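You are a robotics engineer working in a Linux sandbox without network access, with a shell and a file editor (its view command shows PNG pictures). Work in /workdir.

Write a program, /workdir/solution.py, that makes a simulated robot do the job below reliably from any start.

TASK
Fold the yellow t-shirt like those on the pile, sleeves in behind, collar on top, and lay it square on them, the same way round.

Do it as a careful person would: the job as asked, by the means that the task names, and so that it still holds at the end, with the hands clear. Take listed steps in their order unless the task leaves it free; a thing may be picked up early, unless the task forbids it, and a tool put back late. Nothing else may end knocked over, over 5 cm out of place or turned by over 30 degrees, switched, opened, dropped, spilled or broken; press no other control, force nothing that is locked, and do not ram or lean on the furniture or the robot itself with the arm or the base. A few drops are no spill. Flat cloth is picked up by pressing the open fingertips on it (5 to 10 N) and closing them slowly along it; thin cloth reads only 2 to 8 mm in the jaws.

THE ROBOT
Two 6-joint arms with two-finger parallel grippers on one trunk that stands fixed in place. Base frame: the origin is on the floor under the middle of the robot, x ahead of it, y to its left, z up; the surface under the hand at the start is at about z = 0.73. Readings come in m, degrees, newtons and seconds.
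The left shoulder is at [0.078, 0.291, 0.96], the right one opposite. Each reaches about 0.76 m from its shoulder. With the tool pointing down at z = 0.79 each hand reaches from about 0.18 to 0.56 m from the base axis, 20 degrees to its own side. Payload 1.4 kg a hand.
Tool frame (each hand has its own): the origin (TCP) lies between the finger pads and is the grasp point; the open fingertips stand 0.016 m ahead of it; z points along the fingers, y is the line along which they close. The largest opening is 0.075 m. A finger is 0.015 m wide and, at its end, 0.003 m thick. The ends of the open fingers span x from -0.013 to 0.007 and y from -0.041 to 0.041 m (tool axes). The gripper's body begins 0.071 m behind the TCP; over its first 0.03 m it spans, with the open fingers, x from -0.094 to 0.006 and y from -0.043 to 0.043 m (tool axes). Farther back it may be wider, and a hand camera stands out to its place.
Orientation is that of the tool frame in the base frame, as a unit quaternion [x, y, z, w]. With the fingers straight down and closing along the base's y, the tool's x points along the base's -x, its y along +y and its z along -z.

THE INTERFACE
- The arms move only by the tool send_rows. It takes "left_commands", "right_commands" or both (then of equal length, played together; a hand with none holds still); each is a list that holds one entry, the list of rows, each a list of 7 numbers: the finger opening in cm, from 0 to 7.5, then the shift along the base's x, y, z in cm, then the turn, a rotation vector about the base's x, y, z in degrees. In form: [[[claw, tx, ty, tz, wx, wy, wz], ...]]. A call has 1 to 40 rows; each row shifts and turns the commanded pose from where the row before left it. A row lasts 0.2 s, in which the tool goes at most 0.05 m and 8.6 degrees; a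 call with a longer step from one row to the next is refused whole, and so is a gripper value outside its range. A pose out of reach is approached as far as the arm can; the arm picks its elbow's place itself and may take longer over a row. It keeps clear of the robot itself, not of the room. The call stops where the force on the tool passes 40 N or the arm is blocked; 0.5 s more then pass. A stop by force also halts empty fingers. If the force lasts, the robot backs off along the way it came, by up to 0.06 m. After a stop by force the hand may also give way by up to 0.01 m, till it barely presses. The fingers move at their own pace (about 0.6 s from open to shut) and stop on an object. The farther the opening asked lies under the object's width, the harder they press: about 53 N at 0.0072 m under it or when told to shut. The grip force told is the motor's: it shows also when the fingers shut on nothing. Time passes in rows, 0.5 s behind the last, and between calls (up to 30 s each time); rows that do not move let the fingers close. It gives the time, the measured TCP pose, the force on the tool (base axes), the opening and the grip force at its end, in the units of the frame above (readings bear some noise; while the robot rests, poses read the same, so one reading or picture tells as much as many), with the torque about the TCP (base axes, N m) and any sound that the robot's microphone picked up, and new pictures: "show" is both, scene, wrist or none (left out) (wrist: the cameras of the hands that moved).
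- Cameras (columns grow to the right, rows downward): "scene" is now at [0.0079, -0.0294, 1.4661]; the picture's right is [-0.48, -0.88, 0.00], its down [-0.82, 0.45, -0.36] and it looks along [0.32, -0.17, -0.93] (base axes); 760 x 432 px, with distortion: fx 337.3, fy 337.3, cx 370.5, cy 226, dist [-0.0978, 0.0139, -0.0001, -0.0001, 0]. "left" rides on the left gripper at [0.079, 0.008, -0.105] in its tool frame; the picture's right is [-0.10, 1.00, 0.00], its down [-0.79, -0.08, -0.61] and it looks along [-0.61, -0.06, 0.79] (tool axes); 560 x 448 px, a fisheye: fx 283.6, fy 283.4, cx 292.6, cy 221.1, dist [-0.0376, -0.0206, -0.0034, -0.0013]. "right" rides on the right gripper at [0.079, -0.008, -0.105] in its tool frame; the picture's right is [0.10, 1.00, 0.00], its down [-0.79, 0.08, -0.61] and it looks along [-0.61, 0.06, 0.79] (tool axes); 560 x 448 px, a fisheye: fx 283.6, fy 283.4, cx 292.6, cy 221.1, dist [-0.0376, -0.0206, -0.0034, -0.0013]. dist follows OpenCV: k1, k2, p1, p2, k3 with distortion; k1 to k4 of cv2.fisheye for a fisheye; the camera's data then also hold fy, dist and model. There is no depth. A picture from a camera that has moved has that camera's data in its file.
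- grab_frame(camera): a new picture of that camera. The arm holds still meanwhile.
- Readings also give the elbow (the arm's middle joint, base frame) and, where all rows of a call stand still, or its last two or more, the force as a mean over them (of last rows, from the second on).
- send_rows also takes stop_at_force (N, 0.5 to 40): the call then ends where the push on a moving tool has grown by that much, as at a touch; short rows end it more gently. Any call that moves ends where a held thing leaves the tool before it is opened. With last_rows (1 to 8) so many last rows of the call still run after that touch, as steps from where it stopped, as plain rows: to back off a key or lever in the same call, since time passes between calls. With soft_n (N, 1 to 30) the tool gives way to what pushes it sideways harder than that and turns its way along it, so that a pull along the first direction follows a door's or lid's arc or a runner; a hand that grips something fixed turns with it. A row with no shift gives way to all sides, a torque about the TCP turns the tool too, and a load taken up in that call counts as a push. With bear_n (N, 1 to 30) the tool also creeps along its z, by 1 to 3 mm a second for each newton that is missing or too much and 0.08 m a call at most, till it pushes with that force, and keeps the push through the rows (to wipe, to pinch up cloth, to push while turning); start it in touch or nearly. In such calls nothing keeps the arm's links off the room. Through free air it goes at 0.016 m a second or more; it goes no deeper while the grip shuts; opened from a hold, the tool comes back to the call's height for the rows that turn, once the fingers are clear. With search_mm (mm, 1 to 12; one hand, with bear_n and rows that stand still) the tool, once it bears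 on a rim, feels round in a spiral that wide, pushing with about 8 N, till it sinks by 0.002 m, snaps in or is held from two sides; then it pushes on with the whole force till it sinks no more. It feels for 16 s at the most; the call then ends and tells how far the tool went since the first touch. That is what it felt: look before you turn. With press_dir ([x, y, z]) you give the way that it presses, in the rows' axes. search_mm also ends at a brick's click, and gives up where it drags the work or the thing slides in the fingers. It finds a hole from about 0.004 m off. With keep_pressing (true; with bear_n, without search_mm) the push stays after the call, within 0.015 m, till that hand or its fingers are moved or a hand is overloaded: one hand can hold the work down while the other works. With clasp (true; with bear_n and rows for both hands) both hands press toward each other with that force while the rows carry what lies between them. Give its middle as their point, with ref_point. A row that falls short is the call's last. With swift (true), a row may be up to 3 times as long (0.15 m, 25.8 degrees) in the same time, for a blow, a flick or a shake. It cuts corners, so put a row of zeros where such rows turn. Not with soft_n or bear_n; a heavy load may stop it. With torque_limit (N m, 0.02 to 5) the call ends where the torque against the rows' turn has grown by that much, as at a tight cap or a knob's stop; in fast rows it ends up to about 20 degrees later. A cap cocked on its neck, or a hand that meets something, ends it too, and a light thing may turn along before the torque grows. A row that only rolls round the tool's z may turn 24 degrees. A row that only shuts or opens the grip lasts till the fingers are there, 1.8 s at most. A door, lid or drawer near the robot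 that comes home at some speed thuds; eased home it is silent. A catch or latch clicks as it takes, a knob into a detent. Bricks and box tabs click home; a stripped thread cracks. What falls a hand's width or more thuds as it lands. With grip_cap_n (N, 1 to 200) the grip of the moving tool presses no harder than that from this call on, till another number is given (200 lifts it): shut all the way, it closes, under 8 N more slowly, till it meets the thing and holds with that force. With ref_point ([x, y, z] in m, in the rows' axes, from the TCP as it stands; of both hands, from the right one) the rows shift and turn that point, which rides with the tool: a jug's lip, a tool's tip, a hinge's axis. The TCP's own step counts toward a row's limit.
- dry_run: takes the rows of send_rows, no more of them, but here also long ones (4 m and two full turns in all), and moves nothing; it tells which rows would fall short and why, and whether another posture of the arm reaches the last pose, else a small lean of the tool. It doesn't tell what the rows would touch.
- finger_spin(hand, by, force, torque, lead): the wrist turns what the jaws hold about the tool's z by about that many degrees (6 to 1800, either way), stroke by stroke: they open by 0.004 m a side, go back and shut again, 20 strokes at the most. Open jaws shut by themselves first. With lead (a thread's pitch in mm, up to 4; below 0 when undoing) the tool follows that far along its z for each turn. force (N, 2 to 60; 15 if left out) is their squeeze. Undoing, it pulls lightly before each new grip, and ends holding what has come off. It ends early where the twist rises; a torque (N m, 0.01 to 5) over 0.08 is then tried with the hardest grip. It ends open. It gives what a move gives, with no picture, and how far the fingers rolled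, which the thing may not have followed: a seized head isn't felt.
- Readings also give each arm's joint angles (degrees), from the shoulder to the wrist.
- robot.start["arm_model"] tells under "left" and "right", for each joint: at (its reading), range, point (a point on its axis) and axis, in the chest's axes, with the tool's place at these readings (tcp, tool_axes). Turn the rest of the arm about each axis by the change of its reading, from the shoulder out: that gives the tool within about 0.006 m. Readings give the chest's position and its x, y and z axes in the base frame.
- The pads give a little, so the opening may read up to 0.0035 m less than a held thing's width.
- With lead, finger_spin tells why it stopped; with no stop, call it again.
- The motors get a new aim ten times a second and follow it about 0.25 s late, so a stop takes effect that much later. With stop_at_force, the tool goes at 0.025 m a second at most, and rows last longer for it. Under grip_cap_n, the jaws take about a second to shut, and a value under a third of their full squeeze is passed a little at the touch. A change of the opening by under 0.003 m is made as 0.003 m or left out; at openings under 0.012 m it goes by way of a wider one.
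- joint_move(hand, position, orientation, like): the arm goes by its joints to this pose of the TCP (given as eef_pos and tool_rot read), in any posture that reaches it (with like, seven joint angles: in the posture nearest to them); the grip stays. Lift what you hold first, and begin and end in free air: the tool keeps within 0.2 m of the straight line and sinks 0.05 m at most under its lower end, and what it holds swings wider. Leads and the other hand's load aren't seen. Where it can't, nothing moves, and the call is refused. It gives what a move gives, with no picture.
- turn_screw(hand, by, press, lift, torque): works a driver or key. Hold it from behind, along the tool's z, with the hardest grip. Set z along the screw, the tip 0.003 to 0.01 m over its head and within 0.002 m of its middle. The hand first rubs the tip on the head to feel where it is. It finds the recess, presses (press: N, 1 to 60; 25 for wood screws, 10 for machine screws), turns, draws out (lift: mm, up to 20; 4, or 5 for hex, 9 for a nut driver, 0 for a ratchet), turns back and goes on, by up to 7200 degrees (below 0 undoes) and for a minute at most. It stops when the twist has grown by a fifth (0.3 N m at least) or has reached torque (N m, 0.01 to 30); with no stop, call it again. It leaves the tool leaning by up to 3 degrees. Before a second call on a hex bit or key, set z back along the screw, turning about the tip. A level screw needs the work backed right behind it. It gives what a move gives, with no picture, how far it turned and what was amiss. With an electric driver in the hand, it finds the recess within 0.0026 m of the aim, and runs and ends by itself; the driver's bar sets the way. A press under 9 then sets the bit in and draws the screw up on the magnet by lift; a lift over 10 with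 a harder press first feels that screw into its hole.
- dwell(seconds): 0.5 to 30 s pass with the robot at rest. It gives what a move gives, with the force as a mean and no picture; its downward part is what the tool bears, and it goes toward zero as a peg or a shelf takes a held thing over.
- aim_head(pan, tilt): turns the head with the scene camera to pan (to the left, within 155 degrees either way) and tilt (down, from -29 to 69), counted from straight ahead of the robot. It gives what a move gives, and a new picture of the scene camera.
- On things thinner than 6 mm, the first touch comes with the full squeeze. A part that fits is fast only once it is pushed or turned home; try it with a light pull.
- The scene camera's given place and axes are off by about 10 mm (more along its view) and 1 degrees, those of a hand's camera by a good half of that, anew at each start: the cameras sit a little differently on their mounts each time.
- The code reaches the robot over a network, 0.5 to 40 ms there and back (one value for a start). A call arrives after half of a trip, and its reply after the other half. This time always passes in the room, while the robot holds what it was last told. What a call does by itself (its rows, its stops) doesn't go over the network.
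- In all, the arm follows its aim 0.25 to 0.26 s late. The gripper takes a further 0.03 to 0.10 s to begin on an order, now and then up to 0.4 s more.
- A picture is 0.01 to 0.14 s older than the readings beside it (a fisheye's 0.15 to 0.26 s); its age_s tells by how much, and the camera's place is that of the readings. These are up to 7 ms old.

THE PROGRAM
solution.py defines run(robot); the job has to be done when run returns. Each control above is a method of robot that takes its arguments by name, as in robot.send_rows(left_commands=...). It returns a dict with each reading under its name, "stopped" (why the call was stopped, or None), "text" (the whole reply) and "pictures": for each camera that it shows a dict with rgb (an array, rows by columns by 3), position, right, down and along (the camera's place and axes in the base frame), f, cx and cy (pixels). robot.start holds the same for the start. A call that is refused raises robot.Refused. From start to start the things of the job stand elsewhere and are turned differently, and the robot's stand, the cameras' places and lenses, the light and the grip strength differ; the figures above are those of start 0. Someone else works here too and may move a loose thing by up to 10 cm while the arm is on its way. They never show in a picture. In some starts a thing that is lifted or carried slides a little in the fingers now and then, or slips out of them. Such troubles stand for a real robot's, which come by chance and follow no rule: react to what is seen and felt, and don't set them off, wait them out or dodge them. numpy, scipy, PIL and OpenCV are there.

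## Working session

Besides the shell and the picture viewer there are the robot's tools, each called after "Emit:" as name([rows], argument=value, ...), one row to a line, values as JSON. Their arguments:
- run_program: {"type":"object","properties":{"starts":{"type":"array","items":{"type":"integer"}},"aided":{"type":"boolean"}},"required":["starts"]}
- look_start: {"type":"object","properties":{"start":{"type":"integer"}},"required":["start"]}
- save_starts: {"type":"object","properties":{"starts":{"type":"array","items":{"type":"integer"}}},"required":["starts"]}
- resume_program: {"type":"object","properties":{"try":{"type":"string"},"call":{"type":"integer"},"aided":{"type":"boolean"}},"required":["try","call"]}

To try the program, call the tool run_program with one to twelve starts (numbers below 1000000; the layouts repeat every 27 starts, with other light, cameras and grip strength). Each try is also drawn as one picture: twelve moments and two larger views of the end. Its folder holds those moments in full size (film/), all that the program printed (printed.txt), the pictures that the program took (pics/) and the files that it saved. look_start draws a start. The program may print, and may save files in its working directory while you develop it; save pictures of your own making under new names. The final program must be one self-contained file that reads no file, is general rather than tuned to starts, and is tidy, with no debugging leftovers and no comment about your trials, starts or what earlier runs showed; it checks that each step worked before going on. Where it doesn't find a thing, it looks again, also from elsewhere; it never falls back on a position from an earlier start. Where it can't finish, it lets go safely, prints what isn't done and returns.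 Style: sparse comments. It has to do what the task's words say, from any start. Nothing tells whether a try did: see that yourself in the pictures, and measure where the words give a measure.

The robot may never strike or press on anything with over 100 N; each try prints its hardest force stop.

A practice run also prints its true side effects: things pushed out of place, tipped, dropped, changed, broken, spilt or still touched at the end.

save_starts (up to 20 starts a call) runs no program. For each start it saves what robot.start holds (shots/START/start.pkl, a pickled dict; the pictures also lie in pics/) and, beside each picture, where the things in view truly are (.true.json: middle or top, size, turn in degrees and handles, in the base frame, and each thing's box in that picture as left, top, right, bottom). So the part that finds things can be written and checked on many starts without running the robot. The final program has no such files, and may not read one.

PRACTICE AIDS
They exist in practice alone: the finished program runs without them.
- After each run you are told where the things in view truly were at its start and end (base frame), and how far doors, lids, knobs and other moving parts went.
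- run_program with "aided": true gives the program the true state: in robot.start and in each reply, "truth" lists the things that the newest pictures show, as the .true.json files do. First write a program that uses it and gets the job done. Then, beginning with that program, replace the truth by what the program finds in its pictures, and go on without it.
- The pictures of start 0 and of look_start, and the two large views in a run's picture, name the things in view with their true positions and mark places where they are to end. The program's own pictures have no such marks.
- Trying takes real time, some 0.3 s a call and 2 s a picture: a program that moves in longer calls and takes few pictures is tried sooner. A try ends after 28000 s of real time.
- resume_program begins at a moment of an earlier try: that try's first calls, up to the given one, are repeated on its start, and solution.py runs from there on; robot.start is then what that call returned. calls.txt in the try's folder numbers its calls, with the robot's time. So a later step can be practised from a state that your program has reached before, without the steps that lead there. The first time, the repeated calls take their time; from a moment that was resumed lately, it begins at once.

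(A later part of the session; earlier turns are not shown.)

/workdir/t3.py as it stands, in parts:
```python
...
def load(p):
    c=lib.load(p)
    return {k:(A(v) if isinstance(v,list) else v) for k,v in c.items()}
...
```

```bash
cd /workdir && sed -n 1,420p src/4_job.py
```

```text
# ---------------------------------------------------------------- the job

LOOKOUTS = [(0, 69, 0.33), (14, 69, 0.42), (-10, 64, 0.42)]  # head pan, head tilt, hands' distance from the middle
UPRIGHT, CARRYING, PUSHING = (1.5, 1, 30), (4, 3, 0.5), (6, 3, 2)
PILE_HALF = A([0.1, 0.09])
NEAR_HOME = 0.034


class Job:
    crease = ((0.07, 0.083), (0.076, 0.089))
    fold, grip, inner = 0.175, 0.112, 0.048
    inset, opening = 0.022, 6.8
    lay = ((-0.04, 0.11), (-0.02, 0.068), (0.002, 0.042), (0, 0.022))
    sweep, leans, push = 4.0, (20, 12.5), 8
    spread, stroke, weight, deepest = 0.008, 0.018, 2.5, 0.05

    def __init__(self, robot):
        self.robot, self.arms = robot, Arms(robot)
        self.eye, self.lens = np.zeros(3), {h: np.zeros(3) for h in SIDE}
        self.room = self.scene = self.mark = self.home = None
        self.lookout, self.wary = 0, True

    # ---- looking

    def aim_head(self):
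        pan, tilt, _ = LOOKOUTS[self.lookout]
        self.robot.aim_head(pan=pan, tilt=tilt)

    def look(self):
        """Parks the hands out of the way and takes a scene picture."""
        arms, wide = self.arms, LOOKOUTS[self.lookout][2]
        park = Stop({h: A([0.36, wide * s, 1.08]) for h, s in SIDE.items()}, dict.fromkeys(SIDE, (0, 50, 0)))
        if not arms.go([park], 'scene'):
            arms.go([Stop({h: arms.tip(h) + [-0.02, 0.03 * s, 0.02] for h, s in SIDE.items()}), park])
            arms.last = self.robot.grab_frame(camera='scene')
        self.scene = arms.last['pictures']['scene']
        arms.skew = dict.fromkeys(SIDE, 0.0)

    def view(self, height):
        return View(dict(self.scene, position=self.scene['position'] + self.eye), height)

    def survey(self):
        """Finds the shirt, the pile and the wall; the shirt's size sets the scene camera's distance right."""
        self.eye = np.zeros(3)
        view = self.view(0.003)
        fits = [(*view.flat_shirt(mark), mark) for mark in view.prints()]
        if len(fits) < 2 or max(f[1] for f in fits) < 0.6:
            raise Unseen('the flat shirt and the pile are not both seen')
        shirt, _, scale, self.mark = max(fits, key=lambda f: f[1])
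        self.eye = (self.scene['position'] - shirt.at(PRINT)) * (1 / scale - 1)
        view = self.view(0.003)
        shirt = view.flat_shirt(self.find(view))[0]
        pile = self.find_pile(~morph(drawn(shirt), cv2.MORPH_DILATE, 25))[0]
        self.room = Room(self.arms.drift, view.wall(shirt), pile)

    def find(self, view):
        """The print of the shirt being folded."""
        marks = view.prints()
        if self.room and marks:
            nearest = min(marks, key=self.room.pile.distance)
            if len(marks) > 1 or nearest.distance(self.room.pile) < 0.08:
                marks.remove(nearest)
        mark = min(marks, key=self.mark.distance, default=None)
        if mark is None or mark.distance(self.mark) > 0.3:
            raise Unseen("the shirt's print is not seen")
        self.mark = mark
        return mark

    def find_pile(self, where=True):
        """The pile's frame (origin in its middle), its print and its layers."""
        self.find(self.view(0.01))
        view = self.view(PILE_HEIGHT - 0.002)
        mark = max(view.prints(), key=self.mark.distance, default=self.mark)
        if mark.distance(self.mark) < 0.12:
            raise Unseen('the pile is not seen')
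        mask = view.garment(mark) & where & (np.linalg.norm(mark.local(GRID), axis=2) < 0.16)
        frame = view.straightened(mark, mask, -0.035, 0.075)
        far = np.percentile(frame.local(GRID[mask])[:, 0], 99.7)
        return frame.moved(far - 0.085, 0.002), mark, view.print_layers(0.002) + [Layer(0, mask, view.height, 0.012)]

    def cloth(self, height):
        """The places (u, v) that the shirt covers, seen from its print."""
        view = self.view(height)
        mark = self.find(view)
        return mark.local(GRID[view.garment(mark)]).T

    def picture(self, hand):
        cam = self.arms.last['pictures'].get(hand) or self.robot.grab_frame(camera=hand)['pictures'][hand]
        return cam, *self.arms.read(hand), self.arms.gap(hand)

    def correct(self, hands, layers, most=0.04):
        """Sets the hands' drift from their cameras, which also shows whether the cloth is still where it was seen."""
        for hand in hands:
            cam, tip, R, gap = self.picture(hand)
            cam = dict(cam, position=cam['position'] + R.apply(self.lens[hand]))
            drift, skew, share = locate(cam, tip, R, gap, layers, self.arms.drift[hand], most / 3)
            note('locate', hand, drift - self.arms.drift[hand], share)  # DEBUG
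            if share > 0.55 and np.linalg.norm(drift - self.arms.drift[hand]) < most:
                trust = np.interp(share, [0.65, 0.9], [0, 0.9])
                self.arms.drift[hand] = drift * [1, 1, trust] + (tip - self.arms.aim[hand][0]) * [0.6, 0.6, 0]
                self.arms.skew[hand] = skew * trust
            elif self.wary:
                raise Again('the cloth is not where it was seen')

    @staticmethod
    def flat_layers(view, shirt, folded):
        def open_side(P):
            return shirt.local(P)[:, 1] * folded < 0.02

        return [Layer(0, drawn(shirt), 0.004, 0.002, open_side)] + view.print_layers(0.003)

    def calibrate(self):
        """Holds the fingers over plain cloth, to see where they are for their cameras and on the map."""
        view = self.view(0.003)
        shirt = view.flat_shirt(self.find(view))[0]
        angles, todo = dict.fromkeys(SIDE, (shirt.heading, 0, 0)), list(SIDE)
        for u, v, z in ((0.08, 0.095, 0.06), (0.12, 0.09, 0.035)):
            self.arms.go(self.room.route([Stop({h: shirt.at(u, v * s, z) for h, s in SIDE.items()}, angles, 5.0)]), 'wrist')
            for hand in list(todo):
                shift = lens_shift(*self.picture(hand))
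                if shift is not None:
                    self.lens[hand] = shift
                    todo.remove(hand)
            if not todo:
                break
        note('lens', self.lens)  # DEBUG
        self.correct(SIDE, self.flat_layers(view, shirt, 0), 0.06)

    # ---- gripping

    def pinch(self, tips, angles, opening, wanted=TWO_PLIES):
        """Presses the open fingers on the cloth and closes them slowly along it."""
        todo = list(tips)
        for left, press in ((2, self.push), (1, self.push + 2), (0, self.push + 4)):
            touch = {h: tips[h] + UP * 0.004 for h in todo}
            self.arms.must([Stop(touch, angles, rows=2), Stop(touch, press=press, rows=2)])
            self.arms.feel(todo, press)
            path = [Stop(touch, press=press)]
            for i, claw in enumerate(np.arange(opening - 0.45, 1.2, -0.45)):
                path.append(Stop(touch, claw=claw, press=press + 0.3 * (i % 2 == 0)))
            self.arms.must(path + [Stop(touch, claw=0, press=press + 0.6)])
            todo = [h for h in todo if not self.arms.holds(h, wanted if left else ONE_PLY)]
            if not todo:
                return
            touch, wider = {h: touch[h] for h in todo}, min(7.5, opening + 1.2)
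            above = {h: p + UP * 0.012 for h, p in touch.items()}
            self.arms.must([Stop(touch, claw=opening, press=2, rows=3), Stop(above, claw=wider, rows=2)])
            opening = wider
        raise Again('the fingers do not take the cloth')

    def lift(self, path, show=None):
        """Plays a path with cloth in both hands; where one has lost it, the other puts it back."""
        start = Stop({h: self.arms.tip(h) + UP * 0.01 for h in SIDE}, self.arms.angles(), step=0.02)
        if not (self.arms.go(path, show) and all(self.arms.holds(h) for h in SIDE)):
            self.arms.go([start])
            raise Again('the shirt slipped from the fingers')

    def let_go(self, way=0.0):
        """Opens the fingers, draws them back along themselves, then up and apart."""
        arms, angles = self.arms, self.arms.angles()
        tips = {h: arms.tip(h) + way for h in SIDE}
        opening = Stop({h: tips[h] + UP * 0.002 for h in SIDE}, claw={h: max(3.0, arms.claw[h]) for h in SIDE}, rows=3)
        drawn_out = {h: tips[h] - arms.aim[h][1].apply([0, 0, 0.035]) for h in SIDE}
        clear = {h: A([min(p[0], self.room.wall - 0.14), p[1] + 0.1 * SIDE[h], p[2] + 0.06]) for h, p in drawn_out.items()}
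        easy = {h: a * [1, 1, 0.3] for h, a in angles.items()}
        arms.go([opening] + self.room.route([Stop(drawn_out, angles, rows=2), Stop(clear, easy)], guess=angles))

    # ---- the sides

    def span(self, shirt, side, near):
        """Where along a crease to grip, and how far back the hands must go to pass the sill on their way up."""
        x, slope = shirt.at(0, side * 0.08)[0], shirt.e[0]
        room = (self.room.wall - 0.112 - x) / slope
        far = np.clip(room, np.clip(room + 0.022, 0.3, 0.33), 0.35)
        back = max(0, far - room)
        return {'near': np.clip((0.236 + self.arms.drift[near][0] - x) / slope + back, 0.028, 0.07), 'far': far}, back

    def first_side(self, shirt):
        """The side to begin with, and where that fold should leave the shirt for the other side's."""
        middle = shirt.at(0.19)
        side = 1 if middle[1] < 0 else -1
        y = side * max(side * middle[1] + 0.02, 0)
        if side > 0:
            y = max(middle[1] + 0.02, min(y, self.room.pile.origin[1] - 0.29))
        shift = abs(y - middle[1])
        slack = np.degrees((shift - 0.015) / 0.17)
        x = np.clip(middle[0], min(0.4, self.room.wall - 0.262), self.room.wall - 0.262)
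        x = min(x, middle[0] + 0.25 * shift)
        return side, Frame((x, y), shirt.heading - np.clip(shirt.heading, -slack, slack)).moved(-0.19)

    def fold_side(self, folded):
        """Lifts the shirt along a crease till the side hangs free, and lays it down again over that side."""
        arms, room, view = self.arms, self.room, self.view(0.003)
        shirt = view.flat_shirt(self.find(view), folded)[0]
        top, drag = (0.148, 0.015) if folded else (0.158, 0.025)
        side, goal = (-folded, shirt.moved(0, -folded * drag)) if folded else self.first_side(shirt)
        near = 'left' if side > 0 else 'right'
        far = other(near)
        span, back = self.span(shirt, side, near)
        goal = goal.moved(-back if folded else -self.span(goal, side, near)[1])
        note('side', side, far, shirt.origin, shirt.heading, goal.origin, goal.heading, span, back)  # DEBUG
        yaw, opening, wide = dict.fromkeys(SIDE, 0.0), {near: 4.6, far: 4.0}, self.crease[abs(folded)]

        def crease(frame, v=0.0, z=0.0, taut=0.002, **options):
            tips = {far: frame.at(span['far'] + taut, side * (wide[0] + v), z),
                    near: frame.at(span['near'] - taut, side * (wide[1] + v), z)}
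            angles = {far: (frame.heading + yaw[far], 32, 0), near: (frame.heading + yaw[near], -8, -side * 40)}
            return Stop(tips, angles, **options)

        both = room.postures(crease(goal, 0, 0.04, 0), {near: (2, 1, 1), far: (4, 1, 6)})[0]
        yaw = {h: both[h][0] - goal.heading for h in SIDE}
        stiff = {near: (8, 1, 1), far: (8, 1, 6)}
        stop = crease(shirt, taut=0)
        tips, upright = stop.tips, {h: (*a[:2], 0) for h, a in stop.angles.items()}
        hover = tips[far] + [-0.03, 0.02 * SIDE[far], 0.05]
        aside = hover + [0.01, 0.13 * SIDE[far], 0.04]
        held = tips[near] + UP * 0.018
        layers = self.flat_layers(view, shirt, folded)

        # The hand at the hem grips first and leans away, to make room for the other arm.
        arms.must(room.route([Stop({near: tips[near] + UP * 0.03, far: aside}, upright, opening)], (3, 1, 3)), 'wrist')
        self.correct([near], layers[:1])
        angles = room.postures(Stop({near: tips[near]}, upright), (8, 1, 30))[0]
        arms.must([Stop({near: held}, angles)])
        self.pinch({near: tips[near]}, angles, opening[near])
        angles = room.postures(Stop({near: held, far: tips[far]}, stop.angles), {**stiff, far: (8, 1, 30)})[0]
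        arms.must([Stop({near: held}, {near: angles[near] * [1, 1, 0.5]}, rows=2),
                   Stop({near: held, far: (aside + hover) / 2}, angles),
                   *room.route([Stop({near: held, far: hover}, angles, step=0.03)], stiff)], 'wrist')
        self.correct([far], layers)
        angles = room.postures(Stop({near: held, far: tips[far]}, angles), {**stiff, far: (8, 1, 30)})[0]
        arms.must([Stop({near: held, far: tips[far] + UP * 0.018}, angles)])
        self.pinch({far: tips[far]}, angles, opening[far])

        start, peak = crease(shirt.moved(-back)), crease(goal, -top - drag, top)
        rise = [Stop({h: p + (peak.tips[h] - p) * [f ** 1.3, f ** 1.3, f] for h, p in start.tips.items()},
                     peak.angles, step=0.025, rows=3 if f < 0.3 else 1) for f in (0.16, 0.45, 0.7, 1)]
        arc = ((0.012 - top, top - 0.004), (0.035 - top, top - 0.022), (-0.075, 0.085), (-0.035, 0.045), (-0.008, 0.022))
        fall = [crease(goal, v - drag, z, step=0.017) for v, z in arc] + [crease(goal, 0, 0.015, step=0.017)]
        room.route(rise + fall, stiff, arms.angles())
        self.lift(rise)
        arms.go(fall)
        self.let_go(goal.n * side * 0.008)
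        self.look()
        return side

    def side_is_under(self, side):
        u, v = self.cloth(0.006)
        note('beyond', np.sum((v * side > 0.125) & (v * side < 0.2)) * RES ** 2 * 1e4)  # DEBUG
        return np.sum((v * side > 0.125) & (v * side < 0.2)) * RES ** 2 < 0.004

    # ---- the lower half

    def fold_half(self):
        """Lifts the middle of the strip and lays the chest over the lower half."""
        arms, room, view = self.arms, self.room, self.view(0.008)
        mark = self.find(view)
        mask = view.garment(mark)
        strip = view.straightened(mark, mask, -0.22, 0.07).moved(self.fold - PRINT)
        note('strip', strip.origin, strip.heading, view.sides(strip, mask, [-0.16, -0.09, 0, 0.09, 0.16]))  # DEBUG
        edges = dict(zip(SIDE, np.median(view.sides(strip, mask, [-0.015, 0, 0.015]), 0)))

        def stop(u, z, apart=0.0, step=0.02, **options):
            tips = {h: strip.at(u, edges[h] + s * (apart - self.inset), z) for h, s in SIDE.items()}
            return Stop(tips, {h: (strip.heading - 90 * s, 28, 0) for h, s in SIDE.items()}, step=step, **options)

        tips, angles = stop(0, 0).tips, room.postures(stop(0, 0), UPRIGHT)[0]
        approach = room.route([stop(0, 0.1, 0.07, 0.04, claw=self.opening)], guess=angles)
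        arms.must(approach + [Stop(stop(0, 0.035).tips, angles)], 'wrist')
        self.correct(SIDE, view.print_layers(0.003) + [Layer(0, mask, view.height, 0.004)])
        self.pinch(tips, angles, self.opening, ALL_PLIES)
        snap(self)  # DEBUG

        x, top = [p[0] for p in tips.values()], 0.155
        ahead = min(0.15, room.wall - 0.11 - max(x))
        behind = min(0.13, min(x) - max(d[0] for d in arms.drift.values()) - 0.225)
        bend = min(ahead - 0.04, 0.185 - behind)
        rise = [stop(0, 0.03, rows=3), stop(0.3 * ahead, 0.65 * top), stop(0.7 * ahead, 0.93 * top), stop(ahead, top)]
        fall = [stop(u, z, step=0.018) for u, z in ((bend, top - 0.003), ((bend - behind) / 2, 0.57 * top), (-behind, 0.02))]
        note('half', ahead, bend, behind)  # DEBUG
        room.route(rise + fall, guess=angles)
        self.lift(rise)
        snap(self)  # DEBUG
        arms.go(fall)
        self.let_go(-strip.e * 0.008)
        self.look()

    def half_is_under(self, _):
        u, v = self.cloth(0.015)
        note('length', np.ptp(u[abs(v) < 0.07]))  # DEBUG
        return np.ptp(u[abs(v) < 0.07]) < 0.27

    # ---- the pile

    @staticmethod
    def carrying(frame, u, z, half, tilt, lean=35, **options):
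        tips = {h: frame.at(u, s * half, z) for h, s in SIDE.items()}
        return Stop(tips, {h: (frame.heading, tilt[h], -s * lean) for h, s in SIDE.items()}, **options)

    def laying(self, pile, half, tilt):
        return [self.carrying(pile, self.grip - 0.103 + u, PILE_HEIGHT + z, half, tilt, step=0.015) for u, z in self.lay]

    def effort(self, pile):
        """How awkward it is for both hands to stand over a pile here, the tilts that they need, and the right hand's lean."""
        room, path = Room(self.arms.drift, self.room.wall, pile), self.laying(pile, 0.049, dict.fromkeys(SIDE, 12))
        high, low = (room.postures(stop, (3, 1.2, 0.7)) for stop in (path[1], path[-1]))
        return max(high[2], low[2]), {h: min(a[1], 28) for h, a in low[0].items()}, low[0]['right'][2]

    def pushing(self, pile, side, gap, z, **options):
        """The left hand's open fingers beside a pile, and what that posture costs."""
        stop = Stop({'left': pile.at(0, side * (PILE_HALF[1] + gap), z)}, {'left': (pile.heading + 90 * side, -12, 0)}, **options)
        stop.angles, _, cost = Room(self.arms.drift, self.room.wall, pile).postures(stop, PUSHING)
        stop.claw = {'left': np.interp(abs(stop.angles['left'][2]), [7, 12, 20], [7.5, 5, 3.5])}
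        return stop, cost

    def shortfall(self, pile):
        """How far the pile has to come to the right, and to turn, for the right hand to reach over it."""
        packet, turned = self.cloth(0.015)[1].max(), pile.heading - (self.home or pile).heading
        best = self.effort(pile)[0] - (250 if self.home else 100), 0, 0
        note('effort', best)  # DEBUG
        for d in np.arange(0.03, 0.2, 0.015):
            for angle in np.arange(0, min(350 * d, 27 + turned), 5):
                place, cost = pile.swung(-d, -angle), 4000 * d + 4 * angle + 100 * (d > NEAR_HOME)
                gap = min(self.mark.local(place.at(u, -PILE_HALF[1]))[1] for u in (-PILE_HALF[0], 0.03)) - packet
                if cost < best[0] and gap > 0.035 and place.distance(Frame((0.06, -0.3), 0)) < 0.82:
                    best = min(best, (cost + self.effort(place)[0] + 0.2 * self.pushing(place, 1, 0, 0.01)[1], d, angle))
        note('effort', best)  # DEBUG
        return -best[1], -best[2]

    def push_pile(self, shift, angle, layers=None):
        """Slides the pile sideways by its foot, with both fingertips of the left hand."""
        arms, pile, side = self.arms, self.room.pile, -np.sign(shift)

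        def stop(share, gap, z, **options):
            return self.pushing(pile.swung(shift * share, angle * share), side, gap, z, **options)[0]

        arms.must([stop(0, 0.045, 0.15), stop(0, 0.04, 0.06)], layers and 'wrist')
        if layers:
            self.correct(['left'], layers)
        self.home = self.home or pile
        low = 0.01 - np.clip(arms.read('left')[0][2] - arms.aim['left'][0][2], -0.012, 0.008)
        arms.go([stop(0, 0.03, low, step=0.02)] + [stop(share, -0.005, low, step=0.012) for share in (0, 0.33, 0.66, 1)])
        arms.go([stop(1, 0.025, 0.02, step=0.02), stop(1, 0.04, 0.15)])
        self.room.pile = pile.swung(shift, angle)
        self.look()

    def bring_pile(self):
        """Gives the pile's print and layers, once it lies within both hands' reach."""
        for left in (2, 1, 0):
            self.room.pile, mark, layers = self.find_pile()
            shift, angle = self.shortfall(self.room.pile) if left else (0, 0)
            note('pile', self.room.pile.origin, self.room.pile.heading, shift, angle)  # DEBUG
            if not shift:
                return mark, layers
            self.push_pile(shift, angle, layers)

    def gather(self, packet, half, tilt, layers):
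        """One finger comes down inside each side edge; the other sweeps in along the mat, under all layers."""
        arms, lean = self.arms, dict.fromkeys(SIDE, 0)
        inner = dict.fromkeys(SIDE, np.clip(self.inner, half - self.deepest, half - 0.04))

        def stop(hands, share=1.0, press=0.0, z=0.0, out=0.0, **options):
            tips, angles, claw = {}, {}, {}
            for h in hands:
                gap = np.interp(share, [0, 1], [0.016, min(0.075, half - inner[h] + 0.016)]) if share >= 0 else 0.01
                slant = np.interp(gap, [0.015, 0.056], self.leans) + lean[h]
                across, up, _ = unit(slant) * gap / 2
                tips[h] = packet.at(0, SIDE[h] * (inner[h] + out + across), 0.003 + z + up)
                angles[h], claw[h] = (packet.heading, tilt[h], -slant * SIDE[h]), 100 * gap * (share >= 0)
            return Stop(tips, angles, claw, press, **options)

        arms.must(self.room.route([stop(SIDE, z=0.12, out=0.05)]) + [stop(SIDE, z=0.045, out=0.01)], 'wrist')
        self.correct(SIDE, layers)
        todo, press = list(SIDE), self.sweep
        for left in (2, 1, 0):
            arms.must([stop(todo, z=0.03), stop(todo, rows=3), stop(todo, press=2, rows=2)])
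            arms.feel(todo, 2)
            arms.must([stop(todo, press=press, rows=2)])
            arms.feel(todo, press)
            swept = arms.go([stop(todo, share, press) for share in (*np.linspace(1, 0, 12), -1)])
            if swept:
                todo = [h for h in todo if not arms.holds(h, ALL_PLIES if left else ONE_PLY)]
                if not todo:
                    return inner
            arms.go([stop(todo, 0.5, z=0.006, rows=3), stop(todo, z=0.02, out=0.004, rows=2), stop(todo, z=0.045)])
            press += 1 if swept else -1
            for h in todo:
                inner[h] -= 0.011 * swept
                lean[h] -= 4 * (not swept)
            if swept and len(todo) == 1:
                held = other(todo[0])
                arms.go([Stop({held: arms.tip(held) + UP * 0.002}, {held: (packet.heading, tilt[held], -30 * SIDE[held])})])
        raise Again('the fingers do not take the folded shirt')

    def take_packet(self, tilt):
        """Lifts the folded shirt by both sides; gives the frame between the grips, half their distance and the tilts."""
        view, low = self.view(0.02), self.view(0.012)
        mark = self.find(view)
        mask = low.garment(mark)
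        packet = low.straightened(mark, mask, -0.045, 0.06)
        u, v = packet.local(GRID[mask]).T
        packet = packet.moved((u[abs(v) < 0.06].min() + u.max()) / 2 - 0.1 + self.grip)
        note('packet', packet.origin, packet.heading, low.sides(packet, mask, [-0.055, -0.03, 0, 0.03, 0.06]), np.ptp(u))  # DEBUG
        left, right = np.median(low.sides(packet, mask, [-0.01, 0, 0.01]), 0)
        packet, half = packet.moved(0, (left + right) / 2), (left - right) / 2
        over = self.carrying(packet, 0, 0.05, half, tilt, 12)
        tilt = {h: a[1] for h, a in self.room.postures(over, (30, 1, 30))[0].items()}
        inner = self.gather(packet, half, tilt, view.print_layers(0.003) + [Layer(0, mask, low.height, 0.006)])
        packet, half = packet.moved(0, (inner['left'] - inner['right']) / 2), sum(inner.values()) / 2 + 0.004
        back = min(-0.03, self.room.wall - 0.17 - packet.origin[0])
        rise = [self.carrying(packet, back * 0.3, 0.04, half, tilt, 30, rows=3),
                self.carrying(packet, back * 0.7, 0.1, half, tilt, step=0.025),
                self.carrying(packet, back, 0.17, half, tilt, step=0.025)]
        self.lift(self.room.route(rise, CARRYING), 'both')
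        return packet, back, half, tilt

    def stack(self):
        """Sees where the hands are over the pile, then carries the folded shirt there and lays it down."""
        arms, room = self.arms, self.room
        mark, layers = self.bring_pile()
```

```bash
cd /workdir && sed -n 420,540p src/4_job.py; cat src/5_debug.py; cat b2.py b.py build.py
```

```text
        mark, layers = self.bring_pile()
        _, tilt, lean = self.effort(room.pile)
        pile, on_mat = room.pile.moved(0, -0.00035 * max(lean - 42, 0)), dict(arms.drift)
        above = [self.carrying(pile, u, PILE_HEIGHT + z, half, tilt, claw=1.5)
                 for u, z, half in ((-0.03, 0.15, 0.07), (0, 0.06, 0.052))]
        arms.go(room.route(above, CARRYING), 'wrist')
        self.correct(SIDE, layers)
        on_pile, arms.skew = dict(arms.drift), dict.fromkeys(SIDE, 0.0)
        arms.go(above[:1])
        arms.drift.update(on_mat)

        packet, back, half, tilt = self.take_packet(tilt)
        self.scene = arms.last['pictures']['scene']
        now = min(self.view(PILE_HEIGHT - 0.002).prints(), key=mark.distance, default=mark)
        note('pile print', now.distance(mark), now.heading - mark.heading)  # DEBUG
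        if 0.015 < now.distance(mark) < 0.12:
            arms.go(room.route([self.carrying(packet, 0, 0.016, half, tilt, step=0.02)], CARRYING))
            raise Again('the pile has been moved')

        path = []
        for share in (0.33, 0.66, 1):
            frame = packet.moved(back).toward(pile.moved(self.grip - 0.103 + self.lay[0][0]), share)
            path.append(self.carrying(frame, 0, 0.17, half, tilt, step=0.025))
            path[-1].tips = {h: p + (1 - share) * (on_pile[h] - arms.drift[h]) for h, p in path[-1].tips.items()}
        arms.drift.update(on_pile)
        arms.skew = dict.fromkeys(SIDE, 0.0)
        path += self.laying(pile, half + self.spread, tilt)
        room.route(path, CARRYING, arms.angles())
        for _ in range(2):
            if arms.go(path):
                break
            path = path[-2:]
        angles = arms.angles()
        tips = {h: arms.tip(h) + UP * np.clip(2 * (arms.read(h)[0] - arms.aim[h][0])[2] - 0.006, 0, 0.02) for h in SIDE}

        def apart(v, z, **options):
            """The lower fingers keep their height as they open."""
            return Stop({h: tips[h] + pile.n * s * v + UP * (z + 0.012 * abs(unit(angles[h][2])[1])) for h, s in SIDE.items()},
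                        angles, **options)

        away = room.route([apart(0.045, 0.002, rows=3), apart(0.06, 0.05), apart(0.06, 0.11)], guess=angles)
        arms.go([apart(0.012, 0, claw=3.0, rows=3)] + away)
        peek(self)  # DEBUG
        self.smooth(pile, tilt)
        room.pile_height = 2 * PILE_HEIGHT
        self.look()

    def smooth(self, pile, tilt):
        """Strokes the top layer outward from the middle."""
        def stop(half, z, **options):
            return self.carrying(pile, 0.015, PILE_HEIGHT + z, half, tilt, claw=0, **options)

        inner, outer = 0.045, 0.045 + self.stroke
        path = [stop(0.075, 0.13), stop(inner, 0.055), stop(inner, 0.012, step=0.015), stop(inner, 0.012, press=self.weight, rows=2),
                stop(outer, 0.012, press=self.weight, step=0.005), stop(outer, 0.045, step=0.012), stop(0.1, 0.13)]
        self.room.route(path, CARRYING)
        self.arms.go(path)

    def misfit(self):
        """How far the print on top lies from its place in the middle of the pile."""
        pile = self.room.pile
        top = min(self.view(PILE_HEIGHT + 0.025).prints(), key=pile.distance, default=None)
        if top is None:
            raise Unseen('no print is seen on the pile')
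        note('top', pile.local(top.origin), top.heading - pile.heading)  # DEBUG
        return top

    def return_pile(self):
        """Slides the pile back along the arc that leads to its old place."""
        pile, home = self.room.pile, self.home
        if home and pile.distance(home) > NEAR_HOME:
            shift, turned = pile.distance(home) - 0.015, home.heading - pile.heading
            angle = np.clip(2 * (heading_of(pile.local(home.origin)) - 90), turned - 12, turned + 12)
            self.push_pile(shift, np.clip(angle, -250 * shift, 250 * shift))

    # ---- the whole

    def attempt(self, step, *args, check=None):
        """Where a step fails or finds things otherwise than seen, it lets go, looks again and begins anew."""
        for left in (3, 2, 1, 0):
            self.wary = left > 1
            try:
                result = step(*args)
                if check and not self.attempt(check, result):
                    raise Again('a fold did not take')
                return result
            except Again as why:
                note('AGAIN', why)  # DEBUG
                if not left:
                    raise Unfinished(why)
                if isinstance(why, Unseen):
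                    self.lookout = (self.lookout + 1) % len(LOOKOUTS)
                    self.aim_head()
                self.retreat()

    def retreat(self):
        if self.room and min(self.arms.tip(h)[2] for h in SIDE) < TABLE + 0.15:
            self.let_go()
        self.look()

    def work(self):
        self.aim_head()
        self.look()
        self.attempt(self.survey)
        self.attempt(self.calibrate)
        side = self.attempt(self.fold_side, 0, check=self.side_is_under)
        self.attempt(self.fold_side, side, check=self.side_is_under)
        self.attempt(self.fold_half, check=self.half_is_under)
        self.attempt(self.stack)
        self.return_pile()
        self.attempt(self.misfit)
        inspect(self)  # DEBUG


def run(robot):
    job = Job(robot)
    try:
        job.work()
    except (Unfinished, robot.Refused) as why:
        print('Not done: the shirt is not folded on the pile;', why)
        job.retreat()


import time as _time, json as _json, sys as _sys
_T0 = _time.time()
np.set_printoptions(precision=3, suppress=True, linewidth=200)
def _fmt(v):
    if isinstance(v, np.ndarray): return str(v.round(3).tolist()).replace(', ', ',')
    if isinstance(v, dict): return ' '.join(k[0] + _fmt(x) for k, x in v.items())
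    return '%.3f' % v if isinstance(v, float) else str(v)
def log(*a): print(*[_fmt(v) for v in a], file=open('log.txt', 'a'))
def note(tag, *a):
    if tag == 'locate' and hasattr(locate, 'info'):
        x, n = locate.info; return log('   locate', a[0][0], 'change', (a[1][:2] * 1000).round().astype(int), 'd', (x[:3] * 1000).round().astype(int), 'rot', np.degrees(x[3:]).round().astype(int), 'k %.2f n %d' % (a[2], n))
    log('  #' + tag, *a)
_go, _route, _N = Arms.go, Room.route, [0]
_JOB = []
def _truth(L):
    T = L.get('truth') or []
    t = [t for t in T if t['name'] == 'yellow t-shirt']; p = [t for t in T if t['name'].startswith('folded')]
    if t and p:
        p.sort(key=lambda q: -q['centre'][2]); F = Frame(p[0]['centre'], p[0]['yaw'] + 90); t = t[0]
        if np.linalg.norm(F.local(A(t['centre']))) > 0.1: F = Frame((0, 0), 0)
        try: log('  #truth corners', F.local(A(t['corners'])), 'own', F.local(A(t['own_corners'])), 'neck', F.local(A(t['neck'])), 'top', t['top_z'], 'pile', [(q['centre'][:2], q['yaw'] + 90) for q in p])
        except Exception as e: log('  #truth', repr(e), str(t))
def _logged(s, stops, show=None):
    f = _sys._getframe(1)
    if f.f_code.co_name == 'must': f = f.f_back
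    tag = f.f_code.co_name
    if tag == 'look': tag = 'look_' + f.f_back.f_code.co_name
    ok = _go(s, stops, show); L = s.last
    msg = '%-16s r%.0f t%.1f' % (tag[:16], _time.time() - _T0, L['time'])
    for h in SIDE:
        if any(h in k.tips for k in stops):
            p, R = s.read(h); want = [k.tips[h] for k in stops if h in k.tips][-1] - s.drift[h]
            msg += ' | %s %.3f %.3f %.3f (%d %d %d) e%s Fz %.0f g %.1f/%.0f' % (h[0], *p, *angles_of(R), _fmt(((p - want) * 1000).round().astype(int)), L[h + '_wrist_force'][2], L[h + '_finger_gap'] * 1000, L[h + '_finger_force'])
    log(msg)
    for line in L['text'].split('\n'):
        if line and line.split(':')[0].split('_')[0] not in ('time', 'left', 'right', 'chest position', 'chest axes', 'head pan, tilt', 'stops so far') and 'joints allow' not in line and 'pictures' not in line and 'hardest' not in line: log('    !', line[:200])
    if show and type(s.robot).__name__ != 'Fake':
        from PIL import Image
        _N[0] += 1
        for name, c in L.get('pictures', {}).items():
            f = 'p%02d_%s_%s' % (_N[0], tag, name); d = {k: (v.tolist() if hasattr(v, 'tolist') else v) for k, v in c.items() if k != 'rgb'}
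            if name in SIDE: d.update(tip=s.read(name)[0].tolist(), quat=L[name + '_tool_rot'], gap=s.gap(name), drift=s.drift[name].tolist(), lens=_JOB[0].lens[name].tolist())
            else: d.update(eye=_JOB[0].eye.tolist(), truth=L.get('truth'))
            Image.fromarray(c['rgb']).save(f + '.png'); _json.dump(d, open(f + '.json', 'w'))
        if show != 'wrist': _truth(L)
    return ok
def _routed(s, stops, *a, **k):
    _route(s, stops, *a, **k)
    for q in stops:
        o = s.strain(q.tips, A([[q.angles[h] for h in q.tips]]))[0]
        if o.max() > 0.004: log('      posture', _sys._getframe(1).f_code.co_name, q.tips, {h: A(v).round() for h, v in q.angles.items()}, 'bad %.3f' % o.max(), (['reach', 'close', 'q4', 'q6', 'table', 'wall', 'side', 'stand', 'sill', 'pile'] * len(q.tips) + ['arms'])[o.argmax()])
    return stops
Arms.go, Room.route = _logged, _routed
_init = Job.__init__
def _made(s, robot):
    _init(s, robot); _JOB[:] = [s]
    k = VARIANT.get(round(robot.start['pictures']['scene']['f'], 2) if 'scene' in robot.start['pictures'] else 0, {}); s.__dict__.update(k); log('variant', str(k))
Job.__init__ = _made
def inspect(j):
    P = j.room.pile
    j.arms.go(j.room.route([Stop({'left': P.at(-0.02, 0.0, 0.22)}, {'left': (P.heading, -25, 0)}, 7.5)], (1, 1, 1)), 'wrist'); j.look()
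def peek(j):
    j.look()
def snap(j):
    a = j.arms; ask = dict(a.asked); lack = dict(a.lack); rows = a.rows
    a.rows = lambda stops: {h: [[a.claw[h], 0, 0, 0, 0, 0, 0]] for h in SIDE}
    a.go([Stop({h: a.tip(h) for h in SIDE})], 'both'); del a.rows
from build import build
D=dict(inner=.04,deepest=.06)
O=dict(opening=5.2)
build({2:{**D},4:{**D,**O},16:{**O},18:{**D},20:{**D,**O},23:{},12:{**D,**O},0:{**D},9:{**O},19:{**D,**O},7:{**D},13:{**O}})
from build import build
build()
import sys,glob,pickle,re,os
def build(variants=None,extra='',final=False):
    t=''.join(open(f).read() for f in sorted(glob.glob('/workdir/src/[1-4]*.py')))
    if final: t=''.join(l for l in t.splitlines(True) if '# DEBUG' not in l)
    else:
        V={}
        for s,k in (variants or {}).items(): V[round(pickle.load(open(f'/workdir/shots/{s}/start.pkl','rb'))['pictures']['scene']['f'],2)]=k
        assert len(V)==len(variants or {})
        t+=open('/workdir/src/5_debug.py').read()+'VARIANT = %r\n'%V+extra
    open('/workdir/solution.py','w').write(t)
if __name__=='__main__': build(final='final' in sys.argv)
```

```bash
cd /workdir && cat rep.py off.py pp.py ww.py seq2.py sk2.py lib.py; ls runs/035_start2/ runs/035_start2/pics | head -80
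```

```text
import sys,re
run=sys.argv[1]
for s in sys.argv[2].split(','):
    L=open(f'runs/{run}_start{s}/log.txt').read().split('\n'); out=[]; last=''
    for l in L:
        if l.startswith('    !'):
            m=re.search(r'(left|right).*?(limit at 40|other arm|robot.s body|leant on something, up to \d+|joint \d|blocked|stretch|left the tool|slid)',l); e='!%s:%s'%(last,(m[1][0]+' '+m[2][-12:]) if m else l[5:60])
            if e not in out: out.append(e)
        elif re.search(r' r\d+ t',l):
            last=l[:16].strip()
            if last in('pinch','gather') and re.search(r'g [\d.]+/[1-9]\d',l): out.append(last[0]+' '+','.join(re.findall(r'g ([\d.]+)/\d+',l)))
        elif '#AGAIN' in l: out.append('AGAIN '+l[9:40])
        elif '#side ' in l: out.append('S'+' '.join(l.split()[1:3]))
        elif 'locate' in l and float(re.search(r'k ([\d.]+)',l)[1])<0.6: out.append('k'+re.search(r'k ([\d.]+)',l)[1])
    print(s,' | '.join(out))
import sys,glob,json,re,numpy as np,solution as S
for run in sys.argv[1].split(','):
  for s in sys.argv[2].split(','):
    d=f'runs/{run}_start{s}'; out=s.rjust(3)
    for tag in (sys.argv[3].split(',') if len(sys.argv)>3 else ('peek','stack')):
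        P=sorted(glob.glob(d+f'/p*look_{tag}_scene.json'))
        if not P: continue
        T=json.load(open(P[-1])).get('truth') or []; t=[t for t in T if t['name']=='yellow t-shirt']
        if not t or t[0]['centre'][2]<0.77: continue
        t=t[0]; p=sorted([q for q in T if q['name'].startswith('folded')],key=lambda q:-q['centre'][2]); F=S.Frame(p[0]['centre'],p[0]['yaw']+90)
        c=F.local(np.array(t['corners']))*1000; ce=F.local(np.array(t['centre']))*1000; nk=F.local(np.array(t['neck']))*1000
        c=c[np.argsort(c[:,0])]; n,f=c[:2],c[2:]; n=n[np.argsort(-n[:,1])]; f=f[np.argsort(-f[:,1])]
        out+=' | c %3d %3d nk %3d %3d near %4d,%3d %4d,%4d far %3d,%3d %3d,%4d o%d h%d'%(*ce,*nk,*n.ravel(),*f.ravel(),100*t['lies_open'],t['top_z']*1000-771)
    print(out)
import sys,glob,json,numpy as np,cv2,lib
from PIL import Image, ImageDraw
# run starts tags : top views from scene and wrist pictures, centred on the true shirt
run=sys.argv[1]; S=sys.argv[2].split(','); tags=sys.argv[3].split(',')
def norm(a):
    a=a.astype(float); return np.clip((a/np.percentile(a,98))**0.9*235,0,255).astype('u1')
n=230; cols=max(1,1850//(n*len(tags)+8)); W=Image.new('RGB',((n*len(tags)+8)*cols,n*((len(S)+cols-1)//cols))); w=0.145
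for i,s in enumerate(S):
    for j,tag in enumerate(tags):
        Q=sorted(glob.glob(f'runs/{run}_start{s}/p??_{tag}.png'))
        if not Q: continue
        p=Q[-1]; c=lib.load(p[:-4]); R=[q for q in sorted(glob.glob(f'runs/{run}_start{s}/p??_look*scene.json')) if q.split('/')[-1][:3]<=p.split('/')[-1][:3]]
        T=json.load(open(R[-1])).get('truth') or []; t=[t for t in T if t['name']=='yellow t-shirt']
        if t: m=np.array(t[0]['centre'])
        else:
            import solution as So
            c2=lib.load(R[-1][:-5]); c2={k:np.array(v) if isinstance(v,list) else v for k,v in c2.items()}; c2['position']=c2['position']+c2['eye']; m=max(So.View(c2,0.06).prints(),key=lambda f:f.origin[1]).origin+[0,0,0.06]
        if 'eye' in c: c['position']=np.array(c['position'])+c['eye']
        im=Image.fromarray(norm(lib.topview(c,z=0.74 if m[2]<0.77 else 0.785,x=(m[0]-w,m[0]+w),y=(m[1]-w,m[1]+w),res=2*w/n)))
        ImageDraw.Draw(im).text((3,3),s+' '+p.split('/')[-1][:-4].replace('look_',''),fill='red'); W.paste(im,(i%cols*(n*len(tags)+8)+j*n,i//cols*n))
W.save('v/a.png')
import sys,glob
from PIL import Image, ImageDraw
# run starts tag index,index
run,S,tag,I=sys.argv[1],sys.argv[2].split(','),sys.argv[3],[int(i) for i in sys.argv[4].split(',')]
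ims=[]
for s in S:
    for i in I:
        for h in (sys.argv[5].split(',') if len(sys.argv)>5 else ('left','right')):
            P=sorted(glob.glob(f'runs/{run}_start{s}/p??_{tag}_{h}.png')); im=Image.open(P[i]).resize((420,336)); ImageDraw.Draw(im).text((3,3),s+' '+P[i].split('/')[-1],fill='red'); ims.append(im)
W=Image.new('RGB',(1680,336*((len(ims)+3)//4)))
for k,im in enumerate(ims): W.paste(im,(k%4*420,k//4*336))
W.save('v/b.png')
import sys,glob,json,numpy as np,cv2,lib
from PIL import Image, ImageDraw
run=sys.argv[1]; S=sys.argv[2].split(',')
def norm(a):
    a=a.astype(float); return np.clip((a/np.percentile(a,98))**0.8*235,0,255).astype('u1')
n=200; cols=3 if len(S)>4 else 2; W=Image.new('RGB',((n*3+8)*cols,n*((len(S)+cols-1)//cols)))
for i,s in enumerate(S):
    P=sorted(glob.glob(f'runs/{run}_start{s}/p*look*scene.png'))
    for j,(tag,w) in enumerate((('fold_side',0.22),('fold_half',0.15),('',0.15))):
        Q=[p for p in P if tag in p]
        if not Q: continue
        p=Q[-1]; c=lib.load(p[:-4]); c['position']=np.array(c['position'])+c['eye']; T=c.get('truth') or []
        t=[t for t in T if t['name']=='yellow t-shirt']
        m=np.array(t[0]['centre']) if t else np.array([0.42,0,0.73]) if tag else np.array([0.4,0.36,0.79])
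        im=Image.fromarray(norm(lib.topview(c,z=0.735 if m[2]<0.77 else 0.785,x=(m[0]-w,m[0]+w),y=(m[1]-w,m[1]+w),res=2*w/n)))
        ImageDraw.Draw(im).text((3,3),s+' '+p.split('/')[-1][:-10].replace('look_',''),fill='red'); W.paste(im,(i%cols*(n*3+8)+j*n,i//cols*n))
W.save('v/a.png')
import sys,glob,json,re,numpy as np,solution as S
def tt(p): return [t for t in json.load(open(p))['truth'] if t['name']=='yellow t-shirt'][0]
def fr(t):
    c=np.array(t['corners']); c=c[np.argsort(c[:,0])]; m=c[:2].mean(0); F=S.Frame(m,S.heading_of(c[2:].mean(0)-m)); n=F.local(c[:2]); n=n[np.argsort(-n[:,1])]; return F,n*1000
X=[]
for run in sys.argv[1].split(','):
  for d in sorted(glob.glob(f'runs/{run}_start*')):
    try: a=tt(sorted(glob.glob(d+'/p*look_fold_side_scene.json'))[-1]); b=tt(sorted(glob.glob(d+'/p*look_fold_half_scene.json'))[-1])
    except Exception: continue
    F,n=fr(a); G,n2=fr(b); h1=F.local(np.array(a['own_corners'][:2]))*1000; h2=G.local(np.array(b['own_corners'][:2]))*1000
    T=open(d+'/log.txt').read(); L=T[T.index('#strip'):T.index('look_fold_half')]; st=re.search(r'#strip \[(.*?),(.*?),.*?\] (\S+)',L)
    def loc(t): return {h:np.array([[float(x) for x in m] for m in re.findall(r'locate '+h+r' .*? d \[(.*?),(.*?),(.*?)\] rot \[(.*?),(.*?),(.*?)\]',t)]) for h in 'lr'}
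    H,B=loc(L),loc(T[:T.index('#strip')])
    E=[np.array(re.findall(r'e\[(.*?),(.*?),(.*?)\]',l),float) for l in L.split('\n') if re.match('pinch|lift|fold_half',l) and l.count('e[')==2]
    P=[l for l in L.split('\n') if l.startswith('pinch')]
    if len(P)!=2: continue
    le=[float(x) for x in re.findall(r'\(\S+ \S+ (\S+)\)',P[1])]; ya=[float(x) for x in re.findall(r'\((\S+) \S+ \S+\)',P[1])]
    X.append([h2[:,1].mean()-h1[:,1].mean(), np.degrees(np.arctan2(n2[1,0]-n2[0,0],n2[0,1]-n2[1,1])), (H['r'][0,0]-H['l'][0,0])-(B['r'][:,0].mean()-B['l'][:,0].mean()), float(st[3])-F.heading, E[1][1,0]-E[1][0,0],E[2][1,0]-E[2][0,0],H['l'][0,4],H['r'][0,4],le[0],le[1],H['l'][0,5]+H['r'][0,5],E[-2][1,2]-E[-2][0,2],H['r'][0,2]-H['l'][0,2],F.heading,G.heading-F.heading,h1[:,1].mean(),h1[1,0]-h1[0,0],E[-1][:,1].mean()-E[-2][:,1].mean()])
X=np.array(X); N='skew foldangle dloc esthead e1 e2 ryl ryr leanl leanr rz ez dz heading turn hem0 hemu dy'.split(); C=np.corrcoef(X.T)
print(len(X))
for i,n in enumerate(N): print(n.ljust(10),'mean %5.1f sd %4.1f  r(skew) %5.2f r(fold) %5.2f'%(X[:,i].mean(),X[:,i].std(),C[0,i],C[1,i]))
import numpy as np, cv2, json, pickle
from PIL import Image
def project(cam, P):
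    P=np.asarray(P,float); d=P-np.asarray(cam['position'])
    x=d@np.asarray(cam['right']); y=d@np.asarray(cam['down']); z=d@np.asarray(cam['along'])
    k=cam['dist']
    if cam['model']=='fisheye':
        r=np.hypot(x,y)+1e-12; th=np.arctan2(r,z); t2=th*th
        td=th*(1+t2*(k[0]+t2*(k[1]+t2*(k[2]+t2*k[3])))); u=td*x/r; v=td*y/r; ok=th<1.2
    else:
        zz=np.maximum(z,1e-6); a=x/zz; b=y/zz; r2=a*a+b*b; s=1+r2*(k[0]+r2*(k[1]+r2*k[4]))
        u=a*s+2*k[2]*a*b+k[3]*(r2+2*a*a); v=b*s+k[2]*(r2+2*b*b)+2*k[3]*a*b; ok=(z>0)&(r2<3.5)
    return np.where(ok,cam['f']*u+cam['cx'],-9), np.where(ok,cam['fy']*v+cam['cy'],-9)
def topview(cam,z=0.732,x=(0.1,0.8),y=(-0.5,0.7),res=0.001):
    X,Y=np.meshgrid(np.arange(x[1],x[0],-res),np.arange(y[1],y[0],-res),indexing='ij')
    u,v=project(cam,np.stack([X,Y,np.full_like(X,z)],-1))
    return cv2.remap(np.ascontiguousarray(cam['rgb']),u.astype('f4'),v.astype('f4'),cv2.INTER_CUBIC)
def grid(im,x,y,res,step=0.05):
    im=im.copy()
    for gx in np.arange(np.ceil(x[0]/step),x[1]/step)*step:
        r=int(round((x[1]-gx)/res)); im[min(r,im.shape[0]-1),::6]=(255,0,255); cv2.putText(im,'%.2f'%gx,(0,r),0,0.4,(255,0,0))
    for gy in np.arange(np.ceil(y[0]/step),y[1]/step)*step:
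        c=int(round((y[1]-gy)/res)); im[::6,min(c,im.shape[1]-1)]=(255,0,255); cv2.putText(im,'%.2f'%gy,(c,12),0,0.35,(255,0,0))
    return im
def load(p):
    c=json.load(open(p+'.json')); c['rgb']=np.array(Image.open(p+'.png').convert('RGB')); return c
def ray(cam,u,v):
    p=np.array([[[u,v]]],float); K=np.array([[cam['f'],0,cam['cx']],[0,cam['fy'],cam['cy']],[0,0,1]])
    if cam['model']=='fisheye': q=cv2.fisheye.undistortPoints(p,K,np.array(cam['dist'],float))[0,0]
    else: q=cv2.undistortPoints(p,K,np.array(cam['dist'],float))[0,0]
    d=q[0]*np.array(cam['right'])+q[1]*np.array(cam['down'])+np.array(cam['along']); return d/np.linalg.norm(d)
def sheet(paths,out,cols=3,scale=1.0,crop=None):
    from PIL import ImageDraw
    ims=[]
    for p in paths:
        im=Image.open(p).convert('RGB')
        if crop and 'scene' in p or crop and 'film' in p: im=im.crop(crop)
        im=im.resize((int(im.width*scale),int(im.height*scale)),Image.BICUBIC); ImageDraw.Draw(im).text((3,3),p.split('/')[-1],fill='red'); ims.append(im)
    w=max(i.width for i in ims);h=max(i.height for i in ims)
    W=Image.new('RGB',(w*cols,h*((len(ims)+cols-1)//cols)))
    for i,im in enumerate(ims): W.paste(im,(i%cols*w,i//cols*h))
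    W.save(out)
runs/035_start2/:
calls.txt
film
film.png
log.txt
p01_look_work_scene.json
p01_look_work_scene.png
p02_calibrate_left.json
p02_calibrate_left.png
p02_calibrate_right.json
p02_calibrate_right.png
p03_fold_side_left.json
p03_fold_side_left.png
p03_fold_side_right.json
p03_fold_side_right.png
p04_fold_side_left.json
p04_fold_side_left.png
p04_fold_side_right.json
p04_fold_side_right.png
p05_look_fold_side_scene.json
p05_look_fold_side_scene.png
p06_fold_side_left.json
p06_fold_side_left.png
p06_fold_side_right.json
p06_fold_side_right.png
p07_fold_side_left.json
p07_fold_side_left.png
p07_fold_side_right.json
p07_fold_side_right.png
p08_look_fold_side_scene.json
p08_look_fold_side_scene.png
p09_fold_half_left.json
p09_fold_half_left.png
p09_fold_half_right.json
p09_fold_half_right.png
p10_snap_left.json
p10_snap_left.png
p10_snap_right.json
p10_snap_right.png
p10_snap_scene.json
p10_snap_scene.png
p11_snap_left.json
p11_snap_left.png
p11_snap_right.json
p11_snap_right.png
p11_snap_scene.json
p11_snap_scene.png
p12_look_fold_half_scene.json
p12_look_fold_half_scene.png
p13_push_pile_left.json
p13_push_pile_left.png
p14_look_push_pile_scene.json
p14_look_push_pile_scene.png
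p15_stack_left.json
p15_stack_left.png
p15_stack_right.json
p15_stack_right.png
p16_gather_left.json
p16_gather_left.png
p16_gather_right.json
p16_gather_right.png
p17_lift_left.json
p17_lift_left.png
p17_lift_right.json
p17_lift_right.png
p17_lift_scene.json
p17_lift_scene.png
p18_look_peek_scene.json
p18_look_peek_scene.png
p19_look_stack_scene.json
p19_look_stack_scene.png
p20_look_push_pile_scene.json
p20_look_push_pile_scene.png
p21_inspect_left.json
p21_inspect_left.png
p22_look_inspect_scene.json
p22_look_inspect_scene.png
pics
printed.txt
solution.py
```

```bash
cd /workdir && python3 ww.py 035 19,12,23,4,16,2 snap 0,1 && python3 - <<'E'
import json,glob
p=sorted(glob.glob('/workdir/runs/035_start19/p*snap_scene.json'))
for q in p:
    T=json.load(open(q))['truth']
    for t in T:
        if t['name']=='yellow t-shirt': print(t)
E
python3 off.py 035 2,4,16,18,20,23,12,0,9,19,7,13; python3 off.py 034 2,4,16,18,20,23,12,0,9,19,7,13
```

```text
{'name': 'yellow t-shirt', 'centre': [0.391, 0.003, 0.739], 'corners': [[0.538, -0.083, 0.735], [0.55, 0.07, 0.734], [0.216, 0.103, 0.736], [0.221, -0.077, 0.732]], 'top_z': 0.76, 'own_corners': [[0.206, 0.071, 0.732], [0.216, -0.02, 0.731], [0.456, -0.002, 0.746], [0.458, -0.012, 0.748]], 'lies_open': 0.46, 'neck': [0.552, 0.0, 0.732]}
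{'name': 'yellow t-shirt', 'centre': [0.514, 0.001, 0.812], 'corners': [[0.544, -0.079, 0.735], [0.579, 0.054, 0.738], [0.487, 0.1, 0.746], [0.472, -0.072, 0.737]], 'top_z': 0.908, 'own_corners': [[0.515, 0.075, 0.732], [0.486, -0.023, 0.732], [0.517, 0.001, 0.789], [0.52, -0.01, 0.788]], 'lies_open': 0.13, 'neck': [0.563, -0.006, 0.732]}
  2 | c -11   0 nk  90   2 near  -90, 88  -92, -74 far  71, 91  91, -80 o27 h46 | c -11  -1 nk  92  -6 near  -92, 87  -96, -74 far  78, 86  87, -92 o28 h38
  4 | c -13   9 nk  96   0 near  -82,110 -104, -68 far  71,112  63,-106 o32 h49 | c -14   9 nk  97   1 near  -85,110 -105, -67 far  74,111  69,-110 o33 h43
 16 | c  -4   5 nk  96  18 near  -93, 77  -88, -73 far  73,100  87, -94 o28 h42 | c  -4   3 nk  96  14 near  -93, 77  -88, -73 far  75, 97  87, -98 o28 h40
 18 | c  -6  -2 nk  98  -9 near  -88, 82  -90, -83 far  81, 83  91, -85 o28 h44 | c  -7  -5 nk  97 -17 near  -85, 82  -91, -83 far  84, 77  86,-102 o28 h40
 20 | c  -1   1 nk  92  -9 near  -94, 74  -81, -77 far  68, 99  84, -95 o28 h39 | c  -3  -1 nk  92 -21 near  -95, 73  -84, -78 far  75, 92  80,-105 o28 h36
 23 | c  -8   2 nk  94   8 near -114, 68  -82, -87 far  62,107 110, -75 o32 h41 | c  -9   0 nk 103   0 near -113, 68  -86, -87 far  69,100 109, -84 o34 h36
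 12 | c  -8 -10 nk  81 -14 near  -77, 76  -99, -79 far  96, 49  83, -88 o26 h42 | c  -8 -11 nk  84 -22 near  -79, 75 -101, -79 far 101, 46  76,-100 o27 h39
  0 | c -13  -8 nk  91  -1 near  -88, 75 -107, -71 far  68, 80  84, -97 o28 h50 | c -13 -10 nk  98 -12 near  -89, 75 -109, -70 far  85, 72  86, -96 o30 h39
  9 | c -14  -6 nk  90  -8 near -101, 71  -90, -97 far  67, 94  76,-103 o31 h41 | c -13  -6 nk  92  -6 near -103, 70  -91, -99 far  70, 95  84,-102 o32 h40
 19 | c -22  -4 nk  82  -3 near  -91, 77 -119, -56 far  80, 66  88, -79 o27 h51 | c -24  -6 nk  88 -20 near  -95, 77 -116, -61 far  83, 58  78, -95 o28 h46
  7 | c  -6  -4 nk  97 -12 near  -90, 72  -83, -88 far  80, 79  90, -89 o28 h48 | c  -7  -4 nk  98 -18 near  -91, 73  -85, -88 far  82, 76  91, -94 o30 h43
 13 | c  -9  -7 nk  95 -27 near  -93, 72  -97, -87 far  76, 77  87,-103 o30 h42 | c  -8  -8 nk  98 -34 near  -93, 72  -98, -87 far  79, 80  87,-109 o31 h40
  2 | c -11  10 nk  81  34 near  -94, 90  -78, -70 far  77, 83  88, -50 o26 h47 | c -11  10 nk  87  29 near  -99, 90  -80, -70 far  79, 93  97, -47 o28 h43
  4 | c -17 -15 nk  87   5 near  -98, 29  -95, -88 far  74, 89  87, -89 o28 h48 | c -20 -23 nk  90 -17 near  -88, 39 -105, -89 far  75, 80  79,-109 o30 h43
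 16
 18
 20
 23
 12
  0
  9
 19
  7 | c  -9 -12 nk  98 -24 near -101, 66  -71,-106 far  57, 93  91,-107 o32 h45 | c  -8 -13 nk 101 -29 near -101, 66  -74,-107 far  66, 90  94,-112 o33 h37
 13 | c -14   2 nk  83 -18 near  -79, 94 -103, -60 far  85, 81  59, -98 o27 h46 | c -12   0 nk  92 -33 near  -80, 92 -102, -61 far  89, 80  96, -82 o30 h41
```

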